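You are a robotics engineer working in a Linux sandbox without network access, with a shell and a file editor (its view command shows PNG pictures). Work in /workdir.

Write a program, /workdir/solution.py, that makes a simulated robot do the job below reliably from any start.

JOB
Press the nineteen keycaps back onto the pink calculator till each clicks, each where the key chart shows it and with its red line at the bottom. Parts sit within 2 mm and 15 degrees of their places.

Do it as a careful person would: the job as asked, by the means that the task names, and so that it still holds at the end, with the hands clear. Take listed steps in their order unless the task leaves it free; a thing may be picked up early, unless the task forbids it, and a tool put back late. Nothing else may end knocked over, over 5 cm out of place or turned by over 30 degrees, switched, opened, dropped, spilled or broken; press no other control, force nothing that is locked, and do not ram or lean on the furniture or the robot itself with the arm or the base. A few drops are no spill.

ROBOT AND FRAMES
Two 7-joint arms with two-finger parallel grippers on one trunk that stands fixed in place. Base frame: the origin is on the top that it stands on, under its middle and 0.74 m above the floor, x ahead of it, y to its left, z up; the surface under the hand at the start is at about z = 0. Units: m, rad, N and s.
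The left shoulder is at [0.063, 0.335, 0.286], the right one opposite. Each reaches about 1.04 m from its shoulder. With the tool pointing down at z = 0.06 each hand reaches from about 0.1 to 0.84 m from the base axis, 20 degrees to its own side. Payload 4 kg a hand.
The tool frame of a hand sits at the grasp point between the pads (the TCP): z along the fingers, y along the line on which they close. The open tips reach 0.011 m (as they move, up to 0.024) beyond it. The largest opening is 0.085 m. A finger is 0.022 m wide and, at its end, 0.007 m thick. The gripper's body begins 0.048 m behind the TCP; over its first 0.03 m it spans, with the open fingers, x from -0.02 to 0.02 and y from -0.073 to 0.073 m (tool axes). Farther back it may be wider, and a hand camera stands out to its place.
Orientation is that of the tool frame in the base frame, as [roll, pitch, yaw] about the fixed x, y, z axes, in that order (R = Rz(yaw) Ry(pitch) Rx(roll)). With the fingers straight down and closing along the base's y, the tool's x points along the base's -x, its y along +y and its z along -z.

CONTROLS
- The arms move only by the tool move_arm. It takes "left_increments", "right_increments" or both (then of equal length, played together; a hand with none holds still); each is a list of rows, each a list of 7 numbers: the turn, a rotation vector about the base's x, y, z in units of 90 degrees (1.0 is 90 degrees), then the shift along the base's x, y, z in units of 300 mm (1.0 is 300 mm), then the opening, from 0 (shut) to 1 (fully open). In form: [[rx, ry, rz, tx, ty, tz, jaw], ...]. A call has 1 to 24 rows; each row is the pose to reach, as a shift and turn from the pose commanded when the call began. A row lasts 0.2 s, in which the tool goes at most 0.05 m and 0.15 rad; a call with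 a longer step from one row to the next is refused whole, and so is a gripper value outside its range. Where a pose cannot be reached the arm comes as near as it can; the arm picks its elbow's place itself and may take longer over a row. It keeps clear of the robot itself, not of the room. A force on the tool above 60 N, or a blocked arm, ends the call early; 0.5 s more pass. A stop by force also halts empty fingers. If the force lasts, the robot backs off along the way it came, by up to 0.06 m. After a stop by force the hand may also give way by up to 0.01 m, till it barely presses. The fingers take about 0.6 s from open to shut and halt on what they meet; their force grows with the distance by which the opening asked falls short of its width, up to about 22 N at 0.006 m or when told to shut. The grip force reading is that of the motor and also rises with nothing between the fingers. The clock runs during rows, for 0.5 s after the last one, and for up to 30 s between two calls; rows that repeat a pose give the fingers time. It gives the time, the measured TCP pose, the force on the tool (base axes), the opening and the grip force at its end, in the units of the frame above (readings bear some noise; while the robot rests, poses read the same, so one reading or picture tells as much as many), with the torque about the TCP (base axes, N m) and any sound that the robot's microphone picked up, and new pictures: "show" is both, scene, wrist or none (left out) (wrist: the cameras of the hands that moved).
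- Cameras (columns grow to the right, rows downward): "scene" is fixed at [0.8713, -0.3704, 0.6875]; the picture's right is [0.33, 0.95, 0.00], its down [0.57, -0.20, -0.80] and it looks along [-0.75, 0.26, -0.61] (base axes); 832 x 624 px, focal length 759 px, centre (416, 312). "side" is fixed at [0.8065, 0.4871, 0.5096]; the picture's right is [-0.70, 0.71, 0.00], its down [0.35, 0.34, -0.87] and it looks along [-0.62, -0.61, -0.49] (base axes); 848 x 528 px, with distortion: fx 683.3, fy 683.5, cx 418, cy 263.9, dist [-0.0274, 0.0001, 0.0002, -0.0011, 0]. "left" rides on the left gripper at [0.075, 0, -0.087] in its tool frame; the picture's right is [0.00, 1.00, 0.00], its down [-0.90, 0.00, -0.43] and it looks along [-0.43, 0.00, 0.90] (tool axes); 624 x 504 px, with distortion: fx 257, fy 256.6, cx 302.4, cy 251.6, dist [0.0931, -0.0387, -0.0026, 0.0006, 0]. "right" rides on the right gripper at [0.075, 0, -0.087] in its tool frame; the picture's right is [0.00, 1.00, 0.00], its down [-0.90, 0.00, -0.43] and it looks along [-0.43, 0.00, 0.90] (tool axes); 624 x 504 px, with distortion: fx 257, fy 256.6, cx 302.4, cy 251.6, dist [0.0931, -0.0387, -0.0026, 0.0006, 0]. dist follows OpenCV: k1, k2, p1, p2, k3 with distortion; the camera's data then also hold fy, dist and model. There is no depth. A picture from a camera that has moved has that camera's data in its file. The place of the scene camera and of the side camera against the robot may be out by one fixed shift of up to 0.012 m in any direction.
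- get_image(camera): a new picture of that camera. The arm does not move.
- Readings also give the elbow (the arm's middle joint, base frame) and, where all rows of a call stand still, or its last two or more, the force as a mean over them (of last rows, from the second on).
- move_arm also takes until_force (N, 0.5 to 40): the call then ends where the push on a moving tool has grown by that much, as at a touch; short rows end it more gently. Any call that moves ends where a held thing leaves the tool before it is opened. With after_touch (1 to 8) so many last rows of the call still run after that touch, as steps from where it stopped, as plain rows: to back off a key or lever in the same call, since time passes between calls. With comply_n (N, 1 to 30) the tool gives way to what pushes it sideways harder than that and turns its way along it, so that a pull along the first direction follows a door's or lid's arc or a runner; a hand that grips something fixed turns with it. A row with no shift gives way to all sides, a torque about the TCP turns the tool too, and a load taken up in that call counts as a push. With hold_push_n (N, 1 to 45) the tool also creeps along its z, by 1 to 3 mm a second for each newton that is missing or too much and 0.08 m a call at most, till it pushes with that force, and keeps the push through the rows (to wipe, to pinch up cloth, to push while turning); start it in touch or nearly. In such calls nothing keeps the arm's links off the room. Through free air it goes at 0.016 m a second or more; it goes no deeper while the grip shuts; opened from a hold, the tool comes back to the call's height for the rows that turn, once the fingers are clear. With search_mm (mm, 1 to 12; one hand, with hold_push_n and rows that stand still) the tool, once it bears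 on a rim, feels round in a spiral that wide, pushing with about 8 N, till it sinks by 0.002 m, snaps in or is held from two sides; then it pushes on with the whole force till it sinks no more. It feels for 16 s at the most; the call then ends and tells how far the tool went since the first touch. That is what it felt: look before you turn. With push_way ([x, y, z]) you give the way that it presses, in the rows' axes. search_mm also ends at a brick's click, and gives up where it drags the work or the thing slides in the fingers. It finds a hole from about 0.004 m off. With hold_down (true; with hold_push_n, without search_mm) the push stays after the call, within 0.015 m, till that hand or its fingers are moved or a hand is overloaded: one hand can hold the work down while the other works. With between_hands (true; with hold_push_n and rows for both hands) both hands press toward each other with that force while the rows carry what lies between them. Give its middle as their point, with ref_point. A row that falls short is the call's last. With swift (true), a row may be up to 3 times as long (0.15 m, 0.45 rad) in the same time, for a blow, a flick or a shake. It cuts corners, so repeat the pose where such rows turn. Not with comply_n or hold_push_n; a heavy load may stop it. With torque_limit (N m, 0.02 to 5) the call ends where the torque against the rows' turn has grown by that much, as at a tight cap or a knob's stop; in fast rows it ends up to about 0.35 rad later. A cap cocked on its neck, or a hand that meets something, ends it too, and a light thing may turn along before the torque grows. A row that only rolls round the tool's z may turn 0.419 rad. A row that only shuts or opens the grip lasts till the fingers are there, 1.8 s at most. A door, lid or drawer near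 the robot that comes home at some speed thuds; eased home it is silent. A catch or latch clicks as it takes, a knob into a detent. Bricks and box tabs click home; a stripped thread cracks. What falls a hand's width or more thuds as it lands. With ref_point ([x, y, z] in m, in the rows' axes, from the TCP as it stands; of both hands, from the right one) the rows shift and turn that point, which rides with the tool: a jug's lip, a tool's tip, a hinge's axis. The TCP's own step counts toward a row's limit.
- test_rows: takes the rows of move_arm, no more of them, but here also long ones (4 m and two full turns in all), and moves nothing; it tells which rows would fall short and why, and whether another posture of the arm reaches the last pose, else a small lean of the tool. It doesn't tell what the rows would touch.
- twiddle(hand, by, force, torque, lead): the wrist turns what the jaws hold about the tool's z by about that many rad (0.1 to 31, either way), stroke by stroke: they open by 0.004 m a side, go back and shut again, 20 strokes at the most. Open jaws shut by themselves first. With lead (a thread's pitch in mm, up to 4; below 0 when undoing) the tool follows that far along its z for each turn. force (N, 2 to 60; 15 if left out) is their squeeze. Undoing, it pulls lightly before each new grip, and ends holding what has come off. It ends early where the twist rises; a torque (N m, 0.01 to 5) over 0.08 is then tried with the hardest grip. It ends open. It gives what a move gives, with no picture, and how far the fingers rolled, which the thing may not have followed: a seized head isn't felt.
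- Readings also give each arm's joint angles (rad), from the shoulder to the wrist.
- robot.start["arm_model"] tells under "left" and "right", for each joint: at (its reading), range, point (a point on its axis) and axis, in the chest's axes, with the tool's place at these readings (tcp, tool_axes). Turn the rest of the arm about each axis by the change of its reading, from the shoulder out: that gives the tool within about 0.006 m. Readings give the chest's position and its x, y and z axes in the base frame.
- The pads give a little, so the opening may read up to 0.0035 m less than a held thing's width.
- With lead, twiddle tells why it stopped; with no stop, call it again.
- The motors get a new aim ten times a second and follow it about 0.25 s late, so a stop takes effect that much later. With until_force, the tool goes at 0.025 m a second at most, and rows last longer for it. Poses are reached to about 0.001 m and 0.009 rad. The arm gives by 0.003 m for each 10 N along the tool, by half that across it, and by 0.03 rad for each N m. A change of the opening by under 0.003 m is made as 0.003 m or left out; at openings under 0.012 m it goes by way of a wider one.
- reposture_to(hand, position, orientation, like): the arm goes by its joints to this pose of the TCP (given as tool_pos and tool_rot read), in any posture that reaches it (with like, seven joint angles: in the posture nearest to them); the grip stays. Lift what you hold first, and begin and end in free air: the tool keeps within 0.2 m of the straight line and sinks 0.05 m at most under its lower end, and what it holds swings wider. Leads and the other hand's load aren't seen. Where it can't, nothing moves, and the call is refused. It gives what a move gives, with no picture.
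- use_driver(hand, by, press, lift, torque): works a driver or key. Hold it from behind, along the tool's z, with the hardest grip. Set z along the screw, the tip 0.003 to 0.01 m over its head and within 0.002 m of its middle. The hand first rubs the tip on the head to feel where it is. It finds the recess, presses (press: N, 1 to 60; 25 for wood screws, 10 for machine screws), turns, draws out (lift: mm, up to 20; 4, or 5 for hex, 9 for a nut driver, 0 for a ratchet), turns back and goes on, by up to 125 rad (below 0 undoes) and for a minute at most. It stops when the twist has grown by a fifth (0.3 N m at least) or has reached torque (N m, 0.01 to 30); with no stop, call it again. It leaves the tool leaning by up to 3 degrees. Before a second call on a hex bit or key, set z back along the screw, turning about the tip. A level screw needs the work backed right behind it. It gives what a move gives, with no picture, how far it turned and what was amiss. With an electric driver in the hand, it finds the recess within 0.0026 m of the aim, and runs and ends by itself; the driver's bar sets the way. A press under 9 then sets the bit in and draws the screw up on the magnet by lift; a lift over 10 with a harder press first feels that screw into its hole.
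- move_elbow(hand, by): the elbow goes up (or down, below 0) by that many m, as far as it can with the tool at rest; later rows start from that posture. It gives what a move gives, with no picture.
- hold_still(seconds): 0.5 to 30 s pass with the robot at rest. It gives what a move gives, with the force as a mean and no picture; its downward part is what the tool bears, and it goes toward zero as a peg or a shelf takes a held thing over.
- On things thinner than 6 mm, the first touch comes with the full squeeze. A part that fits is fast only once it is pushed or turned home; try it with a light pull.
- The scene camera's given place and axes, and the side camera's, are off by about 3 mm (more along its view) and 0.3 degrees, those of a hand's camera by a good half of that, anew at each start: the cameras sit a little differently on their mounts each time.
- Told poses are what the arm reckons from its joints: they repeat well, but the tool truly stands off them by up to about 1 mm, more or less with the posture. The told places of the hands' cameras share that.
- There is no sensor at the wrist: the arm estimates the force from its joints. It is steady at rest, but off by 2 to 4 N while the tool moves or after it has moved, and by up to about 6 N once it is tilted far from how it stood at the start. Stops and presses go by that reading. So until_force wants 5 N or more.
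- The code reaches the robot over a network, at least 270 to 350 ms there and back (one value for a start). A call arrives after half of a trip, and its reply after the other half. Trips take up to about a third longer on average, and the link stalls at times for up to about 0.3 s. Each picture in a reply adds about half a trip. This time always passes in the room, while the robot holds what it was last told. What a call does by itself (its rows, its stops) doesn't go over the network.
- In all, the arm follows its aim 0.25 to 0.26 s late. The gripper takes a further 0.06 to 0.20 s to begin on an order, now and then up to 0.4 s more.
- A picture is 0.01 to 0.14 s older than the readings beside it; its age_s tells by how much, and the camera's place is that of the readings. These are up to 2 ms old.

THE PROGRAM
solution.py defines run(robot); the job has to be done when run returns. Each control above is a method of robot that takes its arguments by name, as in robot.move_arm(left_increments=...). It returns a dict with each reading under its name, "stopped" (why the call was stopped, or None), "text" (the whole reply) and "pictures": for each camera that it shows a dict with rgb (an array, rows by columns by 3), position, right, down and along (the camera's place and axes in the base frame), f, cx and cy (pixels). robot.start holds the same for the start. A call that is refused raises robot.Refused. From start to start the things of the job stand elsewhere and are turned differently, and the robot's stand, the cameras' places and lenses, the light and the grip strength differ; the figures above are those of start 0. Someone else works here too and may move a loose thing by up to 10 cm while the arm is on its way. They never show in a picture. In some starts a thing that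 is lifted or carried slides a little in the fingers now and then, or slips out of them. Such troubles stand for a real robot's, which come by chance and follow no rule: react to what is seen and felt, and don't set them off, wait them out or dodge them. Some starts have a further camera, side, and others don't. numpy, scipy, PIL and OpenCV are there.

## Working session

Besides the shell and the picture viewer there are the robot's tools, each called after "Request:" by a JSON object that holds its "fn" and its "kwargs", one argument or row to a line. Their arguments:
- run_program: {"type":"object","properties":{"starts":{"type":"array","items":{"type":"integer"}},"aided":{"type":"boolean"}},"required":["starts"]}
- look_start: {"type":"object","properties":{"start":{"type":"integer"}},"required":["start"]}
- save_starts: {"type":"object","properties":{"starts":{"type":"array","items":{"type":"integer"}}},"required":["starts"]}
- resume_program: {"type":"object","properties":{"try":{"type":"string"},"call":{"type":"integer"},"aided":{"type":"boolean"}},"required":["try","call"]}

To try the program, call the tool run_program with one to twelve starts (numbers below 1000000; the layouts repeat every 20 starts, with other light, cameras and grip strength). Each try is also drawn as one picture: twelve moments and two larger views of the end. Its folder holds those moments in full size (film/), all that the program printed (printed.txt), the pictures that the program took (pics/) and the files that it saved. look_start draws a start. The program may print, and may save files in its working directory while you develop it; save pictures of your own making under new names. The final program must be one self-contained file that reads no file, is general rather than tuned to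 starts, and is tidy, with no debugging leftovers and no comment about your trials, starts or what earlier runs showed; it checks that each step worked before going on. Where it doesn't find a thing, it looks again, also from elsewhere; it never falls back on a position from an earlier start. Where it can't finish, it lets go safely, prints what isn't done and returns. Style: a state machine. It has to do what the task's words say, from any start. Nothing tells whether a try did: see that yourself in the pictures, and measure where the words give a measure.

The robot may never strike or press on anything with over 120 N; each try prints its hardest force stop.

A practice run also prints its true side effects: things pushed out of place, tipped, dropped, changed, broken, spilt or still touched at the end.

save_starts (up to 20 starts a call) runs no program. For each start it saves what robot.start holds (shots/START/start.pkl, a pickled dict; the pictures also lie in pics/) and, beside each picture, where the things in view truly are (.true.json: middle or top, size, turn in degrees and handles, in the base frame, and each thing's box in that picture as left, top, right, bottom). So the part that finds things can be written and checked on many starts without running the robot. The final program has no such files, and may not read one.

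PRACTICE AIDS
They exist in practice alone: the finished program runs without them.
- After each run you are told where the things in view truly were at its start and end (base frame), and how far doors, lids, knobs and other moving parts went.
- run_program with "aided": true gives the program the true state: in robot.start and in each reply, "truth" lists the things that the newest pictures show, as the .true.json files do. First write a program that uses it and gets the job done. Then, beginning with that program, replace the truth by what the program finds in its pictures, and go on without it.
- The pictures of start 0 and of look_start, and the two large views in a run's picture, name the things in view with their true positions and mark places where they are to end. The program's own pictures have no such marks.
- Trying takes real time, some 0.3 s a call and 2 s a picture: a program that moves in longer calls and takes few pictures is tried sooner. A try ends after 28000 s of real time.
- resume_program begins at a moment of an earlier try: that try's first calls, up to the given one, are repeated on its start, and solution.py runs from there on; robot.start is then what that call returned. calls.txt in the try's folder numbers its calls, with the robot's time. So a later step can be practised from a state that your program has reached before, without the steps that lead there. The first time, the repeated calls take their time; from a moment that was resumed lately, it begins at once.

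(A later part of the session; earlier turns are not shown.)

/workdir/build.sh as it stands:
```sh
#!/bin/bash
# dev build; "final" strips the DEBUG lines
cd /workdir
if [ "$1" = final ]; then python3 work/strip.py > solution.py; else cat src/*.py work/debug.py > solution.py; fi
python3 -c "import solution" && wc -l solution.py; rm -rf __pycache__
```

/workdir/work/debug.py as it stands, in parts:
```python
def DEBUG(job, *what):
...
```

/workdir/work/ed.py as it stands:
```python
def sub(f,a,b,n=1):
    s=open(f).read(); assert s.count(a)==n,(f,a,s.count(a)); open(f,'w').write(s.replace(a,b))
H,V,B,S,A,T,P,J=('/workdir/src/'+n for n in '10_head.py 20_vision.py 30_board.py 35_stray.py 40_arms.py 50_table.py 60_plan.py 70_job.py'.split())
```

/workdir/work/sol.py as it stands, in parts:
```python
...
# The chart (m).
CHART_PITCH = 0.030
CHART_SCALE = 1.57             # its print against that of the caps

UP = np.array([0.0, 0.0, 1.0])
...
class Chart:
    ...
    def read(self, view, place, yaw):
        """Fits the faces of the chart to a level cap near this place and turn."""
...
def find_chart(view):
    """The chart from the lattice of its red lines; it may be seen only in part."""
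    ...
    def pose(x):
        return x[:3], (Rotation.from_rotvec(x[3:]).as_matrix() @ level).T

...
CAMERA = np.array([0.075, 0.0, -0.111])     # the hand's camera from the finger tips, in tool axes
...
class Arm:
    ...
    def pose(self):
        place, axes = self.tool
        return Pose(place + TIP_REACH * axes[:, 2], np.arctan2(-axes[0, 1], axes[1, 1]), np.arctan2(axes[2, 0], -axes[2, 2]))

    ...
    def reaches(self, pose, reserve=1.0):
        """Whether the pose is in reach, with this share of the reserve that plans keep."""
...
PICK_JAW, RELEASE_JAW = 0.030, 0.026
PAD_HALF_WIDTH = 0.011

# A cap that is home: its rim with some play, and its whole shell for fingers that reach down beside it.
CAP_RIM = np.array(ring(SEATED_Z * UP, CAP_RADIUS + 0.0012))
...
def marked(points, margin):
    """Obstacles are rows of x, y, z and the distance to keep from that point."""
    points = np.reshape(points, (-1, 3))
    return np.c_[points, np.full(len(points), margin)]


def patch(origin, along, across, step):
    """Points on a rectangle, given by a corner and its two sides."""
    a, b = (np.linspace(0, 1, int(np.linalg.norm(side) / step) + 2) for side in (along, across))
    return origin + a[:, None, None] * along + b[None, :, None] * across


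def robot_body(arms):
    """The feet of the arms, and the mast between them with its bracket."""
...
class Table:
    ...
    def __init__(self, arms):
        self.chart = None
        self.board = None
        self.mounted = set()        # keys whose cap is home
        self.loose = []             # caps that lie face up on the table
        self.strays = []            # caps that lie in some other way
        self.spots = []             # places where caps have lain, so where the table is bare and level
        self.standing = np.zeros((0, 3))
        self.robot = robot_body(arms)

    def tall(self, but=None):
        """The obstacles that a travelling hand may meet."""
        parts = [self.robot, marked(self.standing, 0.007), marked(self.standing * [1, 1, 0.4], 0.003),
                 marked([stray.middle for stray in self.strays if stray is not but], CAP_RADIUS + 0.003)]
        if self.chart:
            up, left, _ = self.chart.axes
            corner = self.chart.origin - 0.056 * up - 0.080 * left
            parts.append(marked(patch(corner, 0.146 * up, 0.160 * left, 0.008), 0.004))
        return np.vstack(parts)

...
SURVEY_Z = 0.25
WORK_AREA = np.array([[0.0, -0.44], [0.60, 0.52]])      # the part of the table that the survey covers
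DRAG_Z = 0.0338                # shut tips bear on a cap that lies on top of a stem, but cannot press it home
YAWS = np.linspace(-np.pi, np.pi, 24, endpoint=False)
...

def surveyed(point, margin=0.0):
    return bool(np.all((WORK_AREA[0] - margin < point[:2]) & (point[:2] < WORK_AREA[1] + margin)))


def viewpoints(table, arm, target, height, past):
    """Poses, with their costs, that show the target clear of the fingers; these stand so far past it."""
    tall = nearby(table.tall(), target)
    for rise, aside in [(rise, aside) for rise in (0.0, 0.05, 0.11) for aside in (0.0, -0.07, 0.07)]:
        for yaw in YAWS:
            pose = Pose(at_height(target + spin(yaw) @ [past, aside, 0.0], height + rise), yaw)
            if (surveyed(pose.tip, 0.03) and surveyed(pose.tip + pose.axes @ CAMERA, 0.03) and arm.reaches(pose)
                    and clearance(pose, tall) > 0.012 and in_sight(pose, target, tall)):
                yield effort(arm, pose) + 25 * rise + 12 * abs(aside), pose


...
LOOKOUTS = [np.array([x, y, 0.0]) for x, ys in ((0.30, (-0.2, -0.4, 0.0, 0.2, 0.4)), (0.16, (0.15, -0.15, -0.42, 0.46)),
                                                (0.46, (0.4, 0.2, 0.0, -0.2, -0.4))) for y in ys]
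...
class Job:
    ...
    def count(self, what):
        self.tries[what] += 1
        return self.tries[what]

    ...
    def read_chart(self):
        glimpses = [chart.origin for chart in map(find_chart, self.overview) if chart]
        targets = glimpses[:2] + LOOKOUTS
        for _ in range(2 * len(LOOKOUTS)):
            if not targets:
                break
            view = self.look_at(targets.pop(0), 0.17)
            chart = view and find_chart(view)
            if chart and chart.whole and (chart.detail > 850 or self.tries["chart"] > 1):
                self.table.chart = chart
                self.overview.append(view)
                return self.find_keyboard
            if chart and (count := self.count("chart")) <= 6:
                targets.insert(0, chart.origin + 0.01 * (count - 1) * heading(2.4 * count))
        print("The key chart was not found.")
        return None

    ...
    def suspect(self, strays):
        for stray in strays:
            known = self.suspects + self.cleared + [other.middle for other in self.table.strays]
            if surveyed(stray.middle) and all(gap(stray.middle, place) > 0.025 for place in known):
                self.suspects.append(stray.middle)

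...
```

View /workdir/work/a.png

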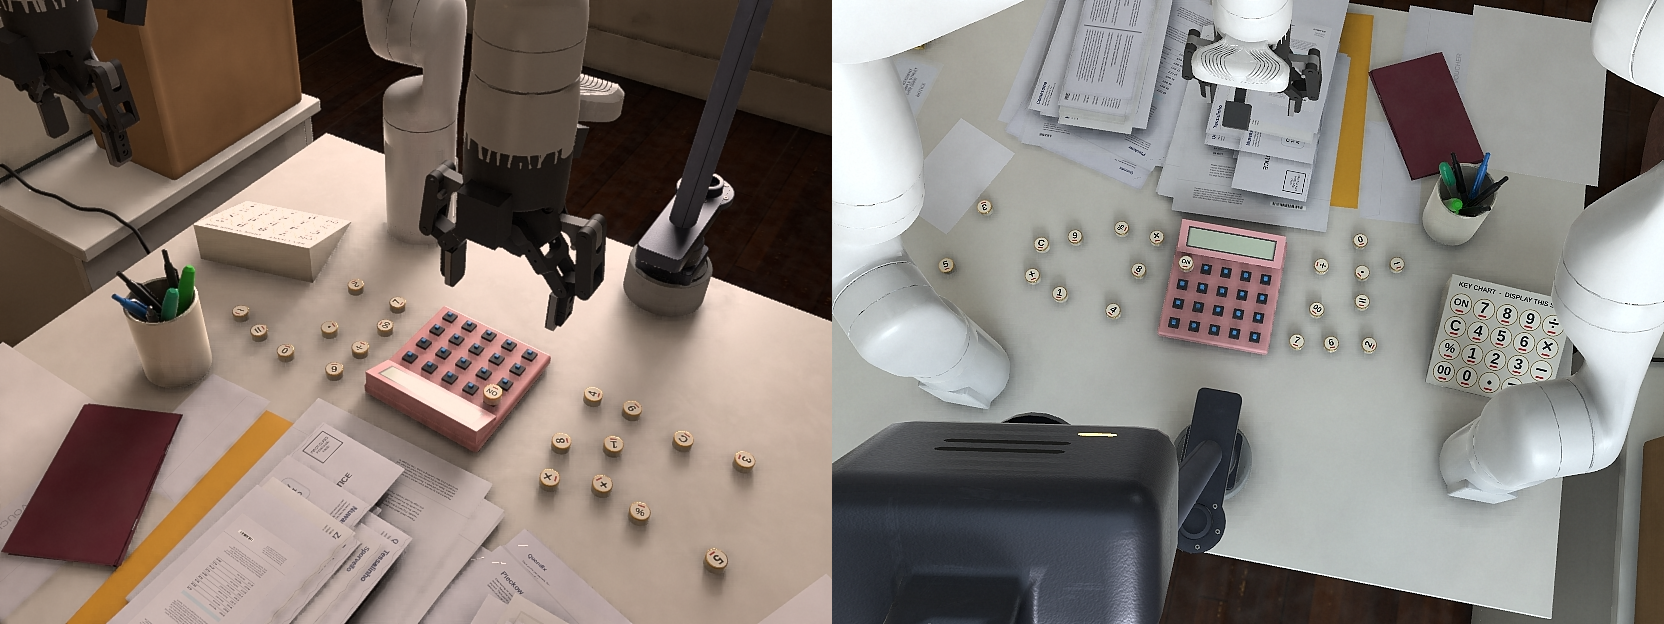

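```bash
cd /workdir/work; cat > e60.py <<'E'
from ed import *
sub(P,'''WORK_AREA = np.array([[0.0, -0.44], [0.60, 0.52]])      # the part of the table that the survey covers
''','')
sub(P,'''def surveyed(point, margin=0.0):
    return bool(np.all((WORK_AREA[0] - margin < point[:2]) & (point[:2] < WORK_AREA[1] + margin)))


''','')
sub(P,'''            if (surveyed(pose.tip, 0.03) and surveyed(pose.tip + pose.axes @ CAMERA, 0.03) and arm.reaches(pose)
''','''            if (table.holds(pose.tip, 0.03) and table.holds(pose.tip + pose.axes @ CAMERA, 0.03) and arm.reaches(pose)
''')
sub(J,'if surveyed(stray.middle) and','if self.table.holds(stray.middle) and')
sub(T,'''PAD_HALF_WIDTH = 0.011
''','''PAD_HALF_WIDTH = 0.011
SURVEYED_AREA = ((0.0, -0.40), (0.60, 0.52))
''')
sub(T,'''        self.robot = robot_body(arms)

''','''        self.robot = robot_body(arms)
        self.area = np.array(SURVEYED_AREA)     # the corners of the area over which the hands may look round

    def take_in(self, point, radius):
        self.area = np.array([np.minimum(self.area[0], point[:2] - radius), np.maximum(self.area[1], point[:2] + radius)])

    def holds(self, point, margin=0.0):
        return bool(np.all((self.area[0] - margin < point[:2]) & (point[:2] < self.area[1] + margin)))

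''')
sub(J,'''        targets = glimpses[:2] + LOOKOUTS
''','''        for origin in glimpses[:1]:
            self.table.take_in(origin, CHART_HALF_WIDTH)
        targets = glimpses[:2] + LOOKOUTS
''')
sub(J,'''            chart = view and find_chart(view)
            if chart and chart.whole and (chart.detail > 850 or self.tries["chart"] > 1):
                self.table.chart = chart
                self.overview.append(view)
                return self.find_keyboard
            if chart and (count := self.count("chart")) <= 6:
''','''            if not (chart := view and find_chart(view)):
                continue
            self.table.take_in(chart.origin, CHART_HALF_WIDTH)
            if chart.whole and (chart.detail > 850 or self.tries["chart"] > 1):
                self.table.chart = chart
                self.overview.append(view)
                return self.find_keyboard
            if (count := self.count("chart")) <= 6:
''')
sub(H,'''CHART_PITCH = 0.030
''','''CHART_PITCH = 0.030
CHART_HALF_WIDTH = 0.080
''')
sub(T,'''0.056 * up - 0.080 * left
            parts.append(marked(patch(corner, 0.146 * up, 0.160 * left, 0.008), 0.004))''','''0.056 * up - CHART_HALF_WIDTH * left
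            parts.append(marked(patch(corner, 0.146 * up, 2 * CHART_HALF_WIDTH * left, 0.008), 0.004))''')
E
PYTHONPATH=. python3 e60.py; cd ..; ./build.sh; grep -n "DEBUG" src/*.py | cut -c1-120
```

```text
1821 solution.py
src/40_arms.py:152:            DEBUG(None, "settle", ((place - aim_place) * 1e3).round(1), round(Rotation.from_matrix(ax
src/40_arms.py:169:        DEBUG(None, "reposture", self.name, np.round(self.reply[f"{self.name}_joint angles"], 2), ((s
src/70_job.py:30:            DEBUG(self, state.__name__)
src/70_job.py:73:            DEBUG(self, "barred", arm.name, goal.tip.round(3), round(arm.polar(goal)[3], 2), goal.lean)
src/70_job.py:175:        DEBUG(self, "mount", len(seen), None if mount is None else (mount * 1e3).round(1))
src/70_job.py:253:        DEBUG(self, "down", ((arm.pose.tip - grip.pose.tip) * 1e3).round(1))
src/70_job.py:256:            DEBUG(self, "shut", round(arm.opening * 1e3, 1))
src/70_job.py:281:        DEBUG(self, "fit", workable(self.arm, goal), workable(self.arm, goal, 0.5), round(1e3 * cleara
src/70_job.py:298:        DEBUG(self, "held", cap and cap.key, cap and round(cap.fit, 2), cap and ((cap.place - place) @
src/70_job.py:329:            DEBUG(self, "miss", round(miss * 1e3, 1))
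src/70_job.py:349:        DEBUG(self, "rests", [(round(c.fit, 2), round(gap(c.place, place) * 1e3, 1), round(np.degrees(
src/70_job.py:363:            DEBUG(self, "press", depth, arm.clicked)
src/70_job.py:429:        DEBUG(self, "strays", len(views), [((s.middle * 1e3).round().tolist(), s.normal.round(2).tolis
src/70_job.py:483:                DEBUG(self, "final", [(k, c.key, round(gap(c.place, table.board.keys(0.0)[k]) * 1e3, 1
```

```bash
cd /workdir; cat src/20_vision.py
```

```text
# ---------------------------------------------------------------------------------------------
# Pictures
# ---------------------------------------------------------------------------------------------

class View:
    """One picture of a hand camera; mount corrects the camera's told place and axes."""

    def __init__(self, picture, mount=np.zeros(6)):
        self.picture = picture
        self.rgb = np.asarray(picture["rgb"], np.float32)
        self.focal = np.array([picture["f"], picture.get("fy", picture["f"])], float)
        self.centre = np.array([picture["cx"], picture["cy"]], float)
        self.dist = np.array(picture.get("dist", np.zeros(5)), float)
        self.finger_row = self.centre[1] + 0.12 * self.focal[1]
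        self.remount(mount)

    def remount(self, mount):
        axes = np.array([self.picture[k] for k in ("right", "down", "along")], float)
        self.position = np.array(self.picture["position"], float) + mount[:3] @ axes
        self.axes = Rotation.from_rotvec(mount[3:]).as_matrix() @ axes

    def pixels(self, points):
        local = (np.asarray(points) - self.position) @ self.axes.T
        depth = np.maximum(local[..., 2], 1e-3)
        x, y = local[..., 0] / depth, local[..., 1] / depth
        k1, k2, p1, p2, k3 = self.dist
        r2 = np.minimum(x * x + y * y, 2.6)
        radial = 1 + r2 * (k1 + r2 * (k2 + r2 * k3))
        u = x * radial + 2 * p1 * x * y + p2 * (r2 + 2 * x * x)
        v = y * radial + 2 * p2 * x * y + p1 * (r2 + 2 * y * y)
        return np.stack([u, v], -1) * self.focal + self.centre

    def rays(self, pixels):
        flat = (np.asarray(pixels, float).reshape(-1, 1, 2) - self.centre) / self.focal
        flat = cv2.undistortPointsIter(flat, np.eye(3), self.dist, None, None, (3, 20, 1e-8))
        return np.c_[flat.reshape(-1, 2), np.ones(len(flat))] @ self.axes

    def on_level(self, pixels, z):
        rays = self.rays(pixels)
        return self.position + rays * ((z - self.position[2]) / np.minimum(rays[:, 2:], -0.05))

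    def colours(self, points):
        """The colours at a two-dimensional array of points."""
        uv = self.pixels(points).astype(np.float32)
        return cv2.remap(self.rgb, uv[..., 0], uv[..., 1], cv2.INTER_CUBIC,
                         borderMode=cv2.BORDER_REPLICATE).clip(0, 255)

    def shows(self, points, border=0.0):
        """Whether the points lie in the picture, clear of fingers that are at most half open."""
        uv = self.pixels(points)
        aside, below = np.moveaxis((uv - self.centre) / self.focal, -1, 0)
        fingers = np.interp(np.abs(aside) - border / self.focal[0], [0.29, 0.44, 1.2], [0.05, 0.28, 0.7])
        return ((uv[..., 0] > border) & (uv[..., 0] < self.rgb.shape[1] - 1 - border)
                & (uv[..., 1] > border) & (below < fingers - border / self.focal[1]))

    def detail(self, point):
        """Pixels a metre on a level surface at the point, along its most shortened direction."""
        uv = self.pixels(point + np.array([[0, 0, 0], [1e-3, 0, 0], [0, 1e-3, 0]]))
        return float(np.linalg.svd((uv[1:] - uv[0]) / 1e-3, compute_uv=False)[1])

    def level_grid(self, z, step, reach=0.33):
        """A grid of points on a level plane, covering the near part of the picture."""
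        height, width = self.rgb.shape[:2]
        outline = self.on_level([(u, v) for u in (0, width / 2, width) for v in (0, 0.8 * height)], z)
        low = np.maximum(outline.min(0), self.position - reach)
        high = np.minimum(outline.max(0), self.position + reach)
        x, y = np.meshgrid(np.arange(low[0], high[0], step), np.arange(low[1], high[1], step), indexing="ij")
        return np.stack([x, y, np.full_like(x, z)], -1)


def tints(rgb):
    """Redness and yellowness; a colour cast only shifts them."""
    log = np.log(rgb + 15.0)
    return log[..., 0] - log[..., 1], log[..., 1] - log[..., 2]


def disc(size):
    return cv2.getStructuringElement(cv2.MORPH_ELLIPSE, (size, size))


def peaks(score, size, floor):
    """Indices of the local maxima above a floor, strongest first."""
    found = np.argwhere((score >= cv2.dilate(score, np.ones((size, size), np.uint8))) & (score > floor))
    return found[np.argsort(-score[found[:, 0], found[:, 1]])]


def ring_kernel(step, ring, beside):
    """A filter that gives the mean over one band of radii less the mean over others."""
    n = int(max(high for _, high in [ring, *beside]) / step) + 1
    r = np.hypot(*np.mgrid[-n:n + 1, -n:n + 1]) * step

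    def band(low, high):
        weight = np.clip((r - low) / step + 0.5, 0, 1) * np.clip((high - r) / step + 0.5, 0, 1)
        return weight / weight.sum()
    return (band(*ring) - sum(band(*b) for b in beside) / len(beside)).astype(np.float32)


# ---------------------------------------------------------------------------------------------
# The faces of the caps, and the chart that shows them
# ---------------------------------------------------------------------------------------------

FACE_STEP = 0.0003
FACE_UP, FACE_LEFT = np.mgrid[30:-31:-1, 30:-31:-1] * FACE_STEP
FACE_DISC = np.hypot(FACE_UP, FACE_LEFT) < 0.0075


def face_points(middle, up, left):
    return middle + FACE_UP[..., None] * up + FACE_LEFT[..., None] * left


def face_ink(rgb, blur):
    """The dark print and the red print of a face, against the ground colour round them."""
    rgb = cv2.GaussianBlur(rgb, (0, 0), blur / FACE_STEP)
    inside = rgb * (np.hypot(FACE_UP, FACE_LEFT) < 0.0078)[..., None]
    ground = cv2.morphologyEx(np.pad(inside, ((8, 8), (8, 8), (0, 0))), cv2.MORPH_CLOSE, disc(17))[8:-8, 8:-8]
    share = rgb / (ground + 1.0)
    return np.stack([1 - share[..., 0], share[..., 0] - share[..., 1]], -1) * [1.0, 1.3]


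def zero_mean(ink):
    inside = ink[FACE_DISC]
    return (inside - inside.mean(0)).ravel()


@dataclass
class Cap:
    """A cap seen face up: the middle of its face, the way its print reads, and which key it is."""
    place: np.ndarray
    yaw: float
    fits: np.ndarray            # likeness to each key of the chart, up to 1
    detail: float
    normal = UP

    @property
    def middle(self):
        return self.place - CAP_HEIGHT / 2 * UP

    @property
    def key(self):
        return int(self.fits.argmax())

    @property
    def fit(self):
        return float(self.fits.max())

    @property
    def sure(self):
        return self.detail > 950 and self.fit > 0.9 and self.fit - np.sort(self.fits)[-2] > 0.02

    def could_be(self, key):
        return self.fits[key] > max(0.8, self.fit - 0.025)


class Chart:
    """The key chart: where it stands, and the face that belongs at each place of the keyboard."""

    def __init__(self, view, origin, axes, cells):
        self.origin, self.axes = origin, axes       # axes: up the sheet, to its left, out of it
        self.whole = len(cells) == KEYS
        self.detail = view.detail(origin)
        self.banks = {}
        self.faces = []
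        if self.whole:
            up, left = axes[0] * CHART_SCALE, axes[1] * CHART_SCALE
            self.faces = [view.colours(face_points(line + LINE_DROP * up, up, left)) for line in cells]

    def bank(self, detail):
        """For each key, its face at this sharpness and how it changes with a shift or a turn."""
        level = int(np.clip(round(4e3 / detail), 1, 6))
        if level not in self.banks:
            bases = []
            for face in self.faces:
                ink = face_ink(face, 0.00025 + 0.00012 * level)
                d_up, d_left = (-g / FACE_STEP for g in np.gradient(ink, axis=(0, 1)))
                d_turn = d_left * FACE_UP[..., None] - d_up * FACE_LEFT[..., None]
                bases.append(np.stack([zero_mean(a) for a in (ink, -d_up, -d_left, -d_turn)], 1))
            bases = np.array(bases)
            self.banks[level] = bases, np.linalg.pinv(bases)
        return self.banks[level]

    def read(self, view, place, yaw):
        """Fits the faces of the chart to a level cap near this place and turn."""
        place, detail = np.array(place, float), view.detail(place)
        bases, inverses = self.bank(detail)
        for _ in range(7):
            up, left = heading(yaw), heading(yaw + np.pi / 2)
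            ink = zero_mean(face_ink(view.colours(face_points(place, up, left)), 0.0003))
            weights = inverses @ ink
            fits = np.linalg.norm(np.einsum("knj,kj->kn", bases, weights), axis=1) / (np.linalg.norm(ink) + 1e-9)
            fits[weights[:, 0] <= 0.1] = 0.0
            gain, *move = weights[fits.argmax()]
            move = np.clip(np.array(move) / max(gain, 0.1), [-8e-4, -8e-4, -0.15], [8e-4, 8e-4, 0.15])
            place, yaw = place + move[0] * up + move[1] * left, wrap(yaw + move[2])
            if np.hypot(move[0], move[1]) < 3e-5 and abs(move[2]) < 0.005:
                break
        return Cap(place, yaw, fits, detail)


def find_red_lines(view, z):
    """Middles and directions of short red lines, as if they lay on a level plane."""
    step = 0.0007
    grid = view.level_grid(z, step)
    red, yellow = tints(cv2.GaussianBlur(view.colours(grid), (0, 0), 0.8))
    red = cv2.morphologyEx(red - 0.5 * np.maximum(yellow - np.median(yellow), 0), cv2.MORPH_TOPHAT,
                           np.ones((13, 13), np.uint8))
    strong = (red > 0.1) & (red > 0.45 * cv2.dilate(red, np.ones((9, 9), np.uint8)))
    count, labels, stats, _ = cv2.connectedComponentsWithStats(strong.astype(np.uint8))
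    lines = []
    for i in range(1, count):
        left, top, width, height, area = stats[i]
        if not 20 < area < 160:
            continue
        box = np.s_[top:top + height, left:left + width]
        points, weights = grid[box][labels[box] == i], red[box][labels[box] == i]
        middle = weights @ points / weights.sum()
        spread, directions = np.linalg.eigh(np.cov(points[:, :2].T))
        if spread[1] > 3 * spread[0] and 0.0018 < np.sqrt(spread[1]) < 0.0045 and view.shows(middle, 6):
            lines.append((middle, np.append(directions[:, 1], 0.0)))
    return lines


def grow_lattice(points, seed, along):
    """The points that form a lattice of about the chart's pitch with the seed, by (row, column)."""
    cells = {(0, 0): seed}
    for cell, way in (((0, 1), along), ((1, 0), np.cross(along, UP))):
        offsets = points - points[seed]
        misses = np.linalg.norm(offsets - CHART_PITCH * way, axis=1)
        if misses.min() > 0.35 * CHART_PITCH:
            return cells
        cells[cell] = int(misses.argmin())
    while True:
        known = np.array([(*cell, 1) for cell in cells], float)
        found = {}
        for cell in {(r + a, c + b) for r, c in cells for a, b in ((0, 1), (1, 0), (0, -1), (-1, 0))} - set(cells):
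            near = 1 / (0.5 + np.linalg.norm(known[:, :2] - cell, axis=1))[:, None] ** 2
            model = np.linalg.lstsq(known * near, points[list(cells.values())] * near, rcond=None)[0]
            misses = np.linalg.norm(points - np.array([*cell, 1]) @ model, axis=1)
            if misses.min() < 0.17 * CHART_PITCH and misses.argmin() not in cells.values():
                found[cell] = int(misses.argmin())
        if not found:
            return cells
        cells.update(found)


def find_chart(view):
    """The chart from the lattice of its red lines; it may be seen only in part."""
    lines = find_red_lines(view, 0.025)
    points = np.array([middle for middle, _ in lines])
    cells = max((grow_lattice(points, i, along) for i, (_, along) in enumerate(lines)), key=len, default={})
    index = np.array(list(cells), float).reshape(-1, 2)
    if len(cells) < 8 or np.ptp(index, axis=0).min() < 1:
        return None
    index -= (index.max(0) + index.min(0)) / 2
    sheet = np.c_[-index * CHART_PITCH, np.zeros(len(index))]
    seen = view.pixels(points[list(cells.values())])
    start = np.linalg.lstsq(np.c_[sheet[:, :2], np.ones(len(sheet))], points[list(cells.values())], rcond=None)[0]
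    level = spin(np.arctan2(start[0, 1], start[0, 0]))

    def pose(x):
        return x[:3], (Rotation.from_rotvec(x[3:]).as_matrix() @ level).T

    def misses(x):
        origin, axes = pose(x)
        return (view.pixels(origin + sheet @ axes) - seen).ravel()

    fit = min((least_squares(misses, [*start[2], *(tilt * level[:, 1])], x_scale=[0.01] * 3 + [0.2] * 3)
               for tilt in (-0.35, 0.35)), key=lambda result: result.cost)
    origin, axes = pose(fit.x)
    if np.sqrt(np.mean(fit.fun ** 2)) > 1.0 or not -0.02 < origin[2] < 0.1:
        return None
    lines = origin + sheet @ axes
    offsets = np.array([a * axes[0] + b * axes[1] for a in np.arange(4, 13) * 1e-3 for b in np.arange(-4, 5) * 1e-3])
    if view.colours(lines[:, None] + offsets).mean() > view.colours(lines[:, None] - offsets).mean():
        axes, index = axes * [[-1], [-1], [1]], -index          # the print stands above its red line
    lines = lines[np.lexsort((index[:, 1], index[:, 0]))]
    tops = lines + 2 * LINE_DROP * CHART_SCALE * axes[0]
    whole = tuple(np.ptp(index, axis=0)) == (ROWS - 1, COLS - 1) and view.shows(tops, 6).all()
    return Chart(view, origin, axes, lines if whole else [])


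def line_direction(view, place):
    """The turn of a face as its red line tells it, and how plainly the line stands out."""
    angles = np.linspace(-np.pi, np.pi, 72, endpoint=False)
    up = np.stack([np.cos(angles), np.sin(angles), 0 * angles], -1)[:, None]
    across = np.linspace(-0.0025, 0.0025, 5)[None, :, None] * np.cross(UP, up)
    red = np.max([tints(view.colours(place - drop * up + across))[0].mean(1)
                  for drop in LINE_DROP + np.array([-8e-4, 0, 8e-4])], axis=0)
    return angles[red.argmax()], float(red.max() - np.median(red))


def rim_height(view, place):
    """The height of a face, from how large its rim looks."""
    radii = np.arange(0.0075, 0.0135, 0.0001)
    circle = np.array([heading(angle) for angle in np.linspace(0, 2 * np.pi, 48, endpoint=False)])
    gold = np.median(tints(view.colours(place + radii[:, None, None] * circle))[1], axis=1)
    weight = np.clip(gold - (gold[0] + gold.max()) / 2, 1e-9, None)
    return view.position[2] - (view.position[2] - place[2]) * RIM_RADIUS * weight.sum() / (weight @ radii)


def find_caps(view, chart, z, near=None, reach=0.33):
    """The caps that lie face up with their faces at about this height."""
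    step = 0.0007
    if near is None:
        grid = view.level_grid(z, step, reach)
    else:
        span = np.arange(-reach - 0.016, reach + 0.016, step)
        grid = at_height(near, z) + np.stack(np.meshgrid(span, span, [0.0], indexing="ij"), -1)[:, :, 0]
    red, yellow = tints(view.colours(grid))
    rim = ring_kernel(step, (RIM_RADIUS - 7e-4, RIM_RADIUS + 7e-4), [(0.0065, 0.008), (0.0115, 0.013)])
    score = cv2.filter2D(yellow, -1, rim)
    caps = []
    for i, j in peaks(score, 17, 0.03)[:60]:
        place = grid[i, j]
        uv = view.pixels(place)
        if uv.min() < 8 or uv[0] > view.rgb.shape[1] - 8 or view.detail(place) < 550:
            continue
        yaw, plain = line_direction(view, place)
        if plain > 0.06:
            cap = chart.read(view, place, yaw)
            if cap.fit > 0.8 and gap(cap.place, place) < 0.003 and all(gap(cap.place, c.place) > 0.012 for c in caps):
                caps.append(cap)
    return caps
```

```bash
cd /workdir; cat src/30_board.py src/35_stray.py
```

```text
# ---------------------------------------------------------------------------------------------
# The keyboard
# ---------------------------------------------------------------------------------------------

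KEY_OFFSETS = KEY_PITCH * np.array([((ROWS - 1) / 2 - row, (COLS - 1) / 2 - col, 0.0)
                                    for row in range(ROWS) for col in range(COLS)])


@dataclass
class Board:
    """The keyboard: the middle of its keys, and the way towards its display."""
    middle: np.ndarray
    yaw: float

    def keys(self, z):
        return at_height(self.middle, z) + KEY_OFFSETS @ spin(self.yaw).T

    def outline(self, z, margin):
        corners = [(along, across, z) for along in (BOARD_FRONT - margin, BOARD_BACK + margin)
                   for across in (-BOARD_SIDE - margin, BOARD_SIDE + margin)]
        return self.middle + corners @ spin(self.yaw).T

    def covers(self, points, margin=0.0):
        along, across, _ = np.moveaxis((points - self.middle) @ spin(self.yaw), -1, 0)
        return (BOARD_FRONT - margin < along) & (along < BOARD_BACK + margin) & (np.abs(across) < BOARD_SIDE + margin)

    def bears(self, cap, key):
        """Whether the cap is that of the key and sits on its stem the right way round."""
        return cap.could_be(key) and gap(cap.place, self.keys(0.0)[key]) < 0.002 and abs(wrap(cap.yaw - self.yaw)) < 0.22


@dataclass
class Sighting:
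    """The keyboard as one picture shows it."""
    board: Board
    stems: dict                 # key -> pixel of its bare stem
    caps: dict                  # key -> the cap that sits at its place


def find_pink(view):
    """The middle of the largest pink patch on the table, if it is large enough for the calculator."""
    step = 0.003
    grid = view.level_grid(0.015, step, 0.45)
    colours = view.colours(grid)
    red, yellow = tints(colours)
    seen = view.shows(grid)
    ground = seen & (colours[..., 1] > np.percentile(colours[..., 1][seen], 60))
    pink = (seen & (red - np.median(red[ground]) > 0.17) & (yellow - np.median(yellow[ground]) < 0.0)
            & (colours[..., 0] > 0.55 * np.median(colours[..., 0][ground])))
    pink = cv2.morphologyEx(pink.astype(np.uint8), cv2.MORPH_OPEN, np.ones((2, 2), np.uint8))
    pink = cv2.morphologyEx(pink, cv2.MORPH_CLOSE, np.ones((9, 9), np.uint8))
    count, labels, stats, _ = cv2.connectedComponentsWithStats(pink)
    if count < 2 or stats[1:, 4].max() * step ** 2 < 0.003:
        return None
    return grid[labels == 1 + stats[1:, 4].argmax()].mean(0)


def find_stems(view):
    """Pixels of the blue stems that stand whole and alone on their dark housings."""
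    rgb = cv2.GaussianBlur(view.rgb, (0, 0), 0.5)
    white = np.percentile(rgb[:int(view.finger_row)].reshape(-1, 3), 90, axis=0)
    blue = rgb[..., 2] / white[2] - rgb[..., 0] / white[0]
    count, labels, stats, _ = cv2.connectedComponentsWithStats((blue > 0.13).astype(np.uint8))
    stems = []
    for i in range(1, count):
        left, top, width, height, area = stats[i]
        if area < 9 or min(left, top) < 2 or left + width > blue.shape[1] - 2 or top + height > blue.shape[0] - 2:
            continue
        box = np.s_[top - 1:top + height + 1, left - 1:left + width + 1]
        peak = blue[box].max()
        weight = np.clip(blue[box] / peak * 5 - 1, 0, 1) * cv2.dilate((labels[box] == i).astype(np.uint8), None)
        v, u = np.mgrid[box]
        pixel = np.array([(weight * u).sum(), (weight * v).sum()]) / weight.sum()
        place = view.on_level(pixel, STEM_Z)[0]
        steps = view.pixels(place + np.array([[1e-3, 0, 0], [0, 1e-3, 0], [0, 0, 1e-3]])) - pixel
        outline = 25 * sum(abs(np.linalg.det(steps[list(pair)])) for pair in ((0, 1), (0, 2), (1, 2)))
        if peak > 0.2 and 0.62 < weight.sum() / outline < 1.7 and view.detail(place) > 550 and view.shows(place):
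            stems.append(pixel)
    return np.array(stems).reshape(-1, 2)


def fit_board(guess, stems, caps):
    """Moves a guess onto the stems and caps near its keys; returns it with what it matched."""
    board, at_stem, at_cap = guess, {}, {}
    for tolerance in (0.011, 0.006, 0.003, 0.0018):
        keys = board.keys(0.0)[:, :2]
        at_stem = {int(d.argmin()): i for i, stem in enumerate(stems)
                   if (d := np.linalg.norm(keys - stem[:2], axis=1)).min() < tolerance}
        at_cap = {cap.key: i for i, cap in enumerate(caps) if gap(keys[cap.key], cap.place) < tolerance}
        if len(at_stem) + len(at_cap) < 3:
            return None
        seen = np.array([stems[i][:2] for i in at_stem.values()] + [caps[i].place[:2] for i in at_cap.values()])
        model = KEY_OFFSETS[[*at_stem, *at_cap], :2]
        weight = 1 / (1 + (np.linalg.norm(seen - keys[[*at_stem, *at_cap]], axis=1) / (0.25 * tolerance)) ** 2)
        weight /= weight.sum()
        a, b = (model - weight @ model) @ [1, 1j], (seen - weight @ seen) @ [1, 1j]
        yaw = float(np.angle(weight @ (b * a.conj())))
        board = Board(at_height(weight @ seen - spin(yaw)[:2, :2] @ (weight @ model), 0.0), yaw)
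    return board, at_stem, at_cap


def find_board(view, chart, guess=None):
    """The keyboard from its bare stems and the caps on it; None unless the picture settles it."""
    pixels = find_stems(view)
    stems = view.on_level(pixels, STEM_Z) if len(pixels) else []
    caps = [cap for cap in find_caps(view, chart, SEATED_Z, reach=0.22) if view.shows(cap.place)]
    guesses = [] if guess is None else [guess]
    guesses += [Board(cap.place - spin(cap.yaw) @ KEY_OFFSETS[cap.key], cap.yaw) for cap in caps]
    fits = [fit for fit in (fit_board(g, stems, caps) for g in guesses) if fit]
    if not fits:
        return None
    board, at_stem, at_cap = max(fits, key=lambda fit: len(fit[1]) + 1.5 * len(fit[2]))
    keys = board.keys(SEATED_Z)
    on_keys = {key: cap for key in range(len(keys)) for cap in caps if gap(cap.place, keys[key]) < 0.006}
    unseen = {key for key in np.flatnonzero(view.shows(keys, 25)) if key not in at_stem and key not in on_keys}
    astray = [s for s in stems if board.covers(s, 0.03) and min(gap(s, key) for key in keys) > 0.006]
    if len(at_stem) + len(at_cap) < 5 or astray or len(unseen) > (3 if at_cap else 0):
        return None
    return Sighting(board, {key: pixels[i] for key, i in at_stem.items()}, on_keys)


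def calibrate(views, sightings):
    """The error of a hand camera's mount, from pictures of the keyboard at different turns of the wrist."""
    marks = []
    for view, sighting in zip(views, sightings):
        caps = {key: cap for key, cap in sighting.caps.items() if cap.key == key}
        marks.append((list(sighting.stems) + list(caps), [STEM_Z] * len(sighting.stems) + [SEATED_Z] * len(caps),
                      np.array([*sighting.stems.values(), *(view.pixels(cap.place) for cap in caps.values())])))

    def misses(x):
        keys, result = Board(x[:2], x[2]).keys(0.0), [x[3:6] / 0.005, x[6:] / 0.008]
        for view, (index, heights, pixels) in zip(views, marks):
            view.remount(x[3:])
            result.append((view.pixels(keys[index] + np.outer(heights, UP)) - pixels).ravel())
        return np.concatenate(result)

    first = sightings[0].board
    fit = least_squares(misses, [*first.middle[:2], first.yaw, *np.zeros(6)], loss="soft_l1", f_scale=0.5, x_scale=1e-3)
    return fit.x[3:] if np.median(np.abs(fit.fun)) < 0.5 and np.abs(fit.x[3:6]).max() < 0.007 else None


# ---------------------------------------------------------------------------------------------
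# What stands on the table
# ---------------------------------------------------------------------------------------------

def find_standing(views):
    """Points above the table that the first picture has in common with the others (a plane sweep)."""
    first = views[0]
    size = (first.rgb.shape[1], int(first.finger_row))

    def lens(view):
        return np.array([[view.focal[0], 0, view.centre[0]], [0, view.focal[1], view.centre[1]], [0, 0, 1]])

    def texture(view):
        log = np.log(cv2.GaussianBlur(view.rgb, (0, 0), 0.7) + 25)
        fine = cv2.undistort(log - cv2.GaussianBlur(log, (0, 0), 5), lens(view), view.dist)[:size[1]]
        return np.ascontiguousarray(fine)

    images = [texture(view) for view in views]
    back = first.axes.T @ np.linalg.inv(lens(first))
    drops = 1 / np.linspace(1 / 1.2, 1 / 0.11, 90)
    costs = np.zeros((len(drops), size[1], size[0]), np.float32)
    for cost, drop in zip(costs, drops):
        for view, image in zip(views[1:], images[1:]):
            warp = lens(view) @ view.axes @ (np.eye(3) - np.outer(first.position - view.position, UP) / drop) @ back
            moved = cv2.warpPerspective(image, warp, size, flags=cv2.INTER_LINEAR | cv2.WARP_INVERSE_MAP)
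            cost += cv2.blur(cv2.absdiff(moved, images[0]).sum(-1), (7, 7)) / (len(views) - 1)
    best, lowest = costs.argmin(0), costs.min(0)
    costs[np.abs(np.arange(len(drops), dtype=np.int16)[:, None, None] - best.astype(np.int16)) <= 3] = np.inf
    contrast = cv2.blur(np.abs(images[0]).sum(-1), (7, 7))
    sure = (lowest < 0.72 * costs.min(0)) & (lowest < 0.55 * contrast) & (np.abs(images[0]).sum(-1) > 0.15)
    v, u = np.nonzero(sure)
    rays = np.c_[u, v, np.ones(len(u))] @ back.T
    points = first.position - rays * (drops[best[v, u]] / rays[:, 2])[:, None]
    points = points[(points[:, 2] > 0.022) & (np.linalg.norm(points - first.position, axis=1) < 0.45)]
    points = points[cKDTree(points).query_ball_point(points, 0.007, return_length=True) >= 20]
    points = np.unique(np.round(points / 0.004), axis=0) * 0.004
    floating = (points[:, 2] > 0.07) & (cKDTree(points).query_ball_point(points, 0.03, return_length=True) < 25)
    return points[~floating]


# ---------------------------------------------------------------------------------------------
# Caps that have fallen and lie in any way
# ---------------------------------------------------------------------------------------------

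@dataclass
class Stray:
    middle: np.ndarray
    normal: np.ndarray          # out of its face
    likeness: float
    marks: float


def half_height(normals):
    """How far a cap with this normal reaches below its middle."""
    upright = np.abs(normals[..., 2]).clip(0, 1)
    return CAP_HEIGHT / 2 * upright + CAP_RADIUS * np.sqrt(1 - upright ** 2)


BODY, GOLD, PRINT, SOCKET, BESIDE, RIDGE, HOLE = range(7)


def cap_surface():
    """Samples of a cap: radius, angle, height above its middle, area, facing (up, out), what shows there."""
    samples = []
    for up, zones in ((1, ((0, 4, 4, PRINT), (4, 7, 8, PRINT), (7, 9, 14, BODY), (9, 10, 20, GOLD), (11, 13, 14, BESIDE))),
                      (-1, ((0, 2.4, 4, SOCKET), (3.6, 7, 8, BODY), (7, 8.8, 14, BODY), (8.8, 10, 20, BODY), (11, 13, 14, BESIDE)))):
        for inner, outer, count, kind in zones:
            samples += [((inner + outer) / 2, 2 * np.pi * k / count, 5.5 * up, np.pi * (outer ** 2 - inner ** 2) / count, up, 0, kind)
                        for k in range(count)]
    for low, high, kind in ((-8.5, -6.5, BESIDE), (-5.5, -4, BODY), (-4, 0, BODY), (0, 3, BODY), (3.7, 5.5, GOLD), (6.5, 8.5, BESIDE)):
        samples += [(10, np.pi * (k + 0.5) / 9, (low + high) / 2, (high - low) * 10 * np.pi / 9, 0, 1, kind) for k in range(18)]
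    return np.array(samples).T * np.array([1e-3, 1, 1e-3, 1 / (100 * np.pi), 1, 1, 1])[:, None]


class Clues:
    """For each pixel of a picture, how much it speaks for each part of a cap other than those with these faces."""
    SURFACE = cap_surface()
    KINDS = SURFACE[-1].astype(int)

    def __init__(self, view, board, faces):
        self.view = view
        rgb = cv2.GaussianBlur(view.rgb, (0, 0), 0.7)
        maps = np.stack([np.log(rgb[..., 1] + 15.0), *tints(rgb)], -1)
        plain = maps[:int(view.finger_row)].reshape(-1, 3)
        plain = plain[plain[:, 1] < np.percentile(plain[:, 1], 10) + 0.12]
        light, red, yellow = np.moveaxis(maps - np.median(plain[plain[:, 0] > np.median(plain[:, 0])], axis=0), -1, 0)
        yellow = yellow + 0.08 * np.minimum(light, 0)
        calculator = self.painted([board.outline(HOUSING_Z, -0.004)])
        round_about = cv2.medianBlur((np.where(red < 0.15, yellow, 0.0) * 500).clip(0, 255).astype(np.uint8), 71) / 500
        warmth = yellow + 0.35 * red.clip(0, 0.15) + np.where(calculator, 0.08, -round_about)
        cream = np.minimum.reduce([(warmth - 0.012) / 0.04, (red + 0.06) / 0.03,
                                   (0.25 + yellow - red) / 0.08, (light + 1.2) / 0.25]).clip(0, 1)
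        gold = np.minimum((yellow - 0.14) / 0.1, (red + 0.02) / 0.03).clip(0, 1)
        dark = ((cv2.dilate(light, np.ones((15, 15), np.uint8)) - light - 0.5) / 0.4).clip(0, 1)
        filled = cv2.morphologyEx(cream, cv2.MORPH_CLOSE, np.ones((11, 11), np.uint8))
        new = 1 - self.painted([ring(face, 0.0106) + ring(face - CAP_HEIGHT * UP, 0.0106) for face in faces])
        inner = self.painted([ring(face, 0.0078) for face in faces])
        off_rims = 1 + inner - self.painted([ring(face, 0.011) + ring(face - 0.003 * UP, 0.011) for face in faces])
        ridge = cv2.morphologyEx(yellow, cv2.MORPH_TOPHAT, disc(11)) * (red > -0.05)
        hole = cv2.morphologyEx(light, cv2.MORPH_BLACKHAT, disc(17)) * (1 - inner)
        self.gains = np.dstack([cream * (1 + new) - 1 - gold, cream * (1 + new) - 2 + gold * (1 + 3 * off_rims),
                                filled * (1 + new) - 1 - 2 * gold, 2 * dark * (2 - inner) - 2, -cream * new,
                                cv2.dilate(ridge, None), cv2.dilate(hole, None)]).astype(np.float32)

    def painted(self, shapes):
        mask = np.zeros(self.view.rgb.shape[:2], np.float32)
        for points in shapes:
            cv2.fillConvexPoly(mask, cv2.convexHull(self.view.pixels(points).round().astype(np.int32)), 1.0)
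        return mask

    def gain(self, points, kinds):
        u, v = np.moveaxis(self.view.pixels(points).round().astype(int), -1, 0)
        return self.gains[v.clip(0, self.gains.shape[0] - 1), u.clip(0, self.gains.shape[1] - 1), kinds]

    def sample(self, middles, normals):
        """The points on caps with these middles and normals, and how much of each the camera sees."""
        radius, angle, height, area, up, out, _ = self.SURFACE
        back = unit(self.view.position - middles)
        across = unit(np.cross(normals, back))
        axes = np.stack([across, np.cross(normals, across), normals], 1)
        points = np.c_[radius * np.cos(angle), radius * np.sin(angle), height] @ axes + middles[:, None]
        shown = np.einsum("nij,nj->ni", axes, back) @ [out * np.cos(angle), out * np.sin(angle), up]
        return points, shown.clip(0) * area

    def likeness(self, middles, normals):
        """How well such caps explain the picture; about 1 for a true one."""
        points, weights = self.sample(middles, normals)
        return (self.gain(points, self.KINDS) * weights).sum(1)

    def marks(self, middle, normal):
        """How plainly the cap's thin gold rim and its dark socket show; above 1 on a true one."""
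        points, weights = self.sample(middle[None], normal[None])
        return [(self.gain(points, sign) * weights)[0, self.KINDS == kind].sum() / (weights[0, self.KINDS == kind].sum() + 0.025) / least
                for kind, sign, least in ((GOLD, RIDGE, 0.09), (SOCKET, HOLE, 0.33))]


def fit_stray(clues, start, board, mounted):
    """The cap that best explains the pictures near a place, by rounds of random change and choice."""
    random = np.random.default_rng(0)
    poses = np.r_[start, 0.0, 0.0, 0.0][None]
    for count, shift, turn in ((2500, 0.003, 1.0), *((500, 0.002 * 0.75 ** k, 0.35 * 0.75 ** k) for k in range(7))):
        changed = poses[np.arange(count) % len(poses)] + random.normal(size=(count, 6)) * np.repeat([shift, turn], 3)
        poses = np.vstack([poses[:-1], changed])
        poses[:, 3:] = unit(poses[:, 3:])
        low = half_height(poses[:, 3:])
        on_caps = np.linalg.norm(poses[:, None, :2] - board.keys(0.0)[list(mounted), :2], axis=2).min(1, initial=1.0) < 0.012
        floor = np.maximum.reduce([low, (DECK_Z + np.maximum(low, CAP_RADIUS)) * board.covers(poses[:, :3], -0.004),
                                   (SEATED_Z + CAP_HEIGHT / 2) * on_caps])
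        poses[:, 2] = poses[:, 2].clip(floor, low + DISPLAY_Z)
        scores = np.mean([clue.likeness(poses[:, :3], poses[:, 3:]) for clue in clues], axis=0)
        if not board.covers(start, 0.012):
            scores -= 0.25 * np.abs(poses[:, 5]) * np.hypot(poses[:, 3], poses[:, 4]) + 15 * (poses[:, 2] - low)
        poses = poses[np.argsort(-scores)[:40]]
    middle, normal = poses[0, :3], poses[0, 3:]
    return Stray(middle, normal, float(scores.max()), np.mean([clue.marks(middle, normal) for clue in clues], axis=0).max())


def find_strays(clues, board, mounted):
    """The caps that the clues of one or more pictures point to, the plainest first."""
    views, step = [clue.view for clue in clues], 0.003
    grid = views[0].level_grid(0.0, step, 0.25)
    on_board = board.covers(grid)
    best, places = np.zeros(grid.shape[:2], np.float32), grid.copy()
    for z, where in ((0.008, ~on_board), (0.026, board.covers(grid, 0.006)), (0.033, on_board), (0.040, on_board)):
        level = grid + z * UP
        shown = np.array([view.shows(level, 12) for view in views])
        gains = np.array([cv2.blur(clue.gain(level, PRINT), (5, 5)) for clue in clues])
        filled = (gains * shown).sum(0) / shown.sum(0).clip(1) * where
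        places[filled > best] = level[filled > best]
        best = np.maximum(best, filled).astype(np.float32)
    score = cv2.filter2D(best, -1, ring_kernel(step, (0.0, 0.003), [(0.018, 0.026)]))
    starts = [places[i, j] for i, j in peaks(score, 5, 0.15)[:14]]
    fits = [fit_stray([clue for clue in clues if clue.view.shows(start, 12)], start, board, mounted)
            for start in starts if any(view.shows(start, 12) for view in views)]
    strays = []
    for stray in sorted(fits, key=lambda fit: -fit.likeness):
        if stray.likeness > 0.3 and stray.marks > 1 and all(np.linalg.norm(stray.middle - other.middle) > 0.01 for other in strays):
            strays.append(stray)
    return strays
```

```bash
cd /workdir; cat > work/strip.py <<'E'
# prints the sources without the DEBUG statements
import ast,glob
src=''.join(open(f).read() for f in sorted(glob.glob('/workdir/src/*.py')))
drop=set()
for node in ast.walk(ast.parse(src)):
    if isinstance(node,ast.Expr) and isinstance(node.value,ast.Call) and getattr(node.value.func,'id','')=='DEBUG':
        drop|=set(range(node.lineno,node.end_lineno+1))
out='\n'.join(l for i,l in enumerate(src.split('\n'),1) if i not in drop).rstrip()+'\n'
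assert 'DEBUG' not in out
ast.parse(out)
print(out,end='')
E
python3 work/strip.py | awk 'length>128' | cut -c1-60 | wc -l;  python3 work/strip.py | awk '{print length}' | sort -n | tail -5; ./build.sh; cp -r src src_v5
```

```text
12
135
135
136
137
144
1821 solution.py
```

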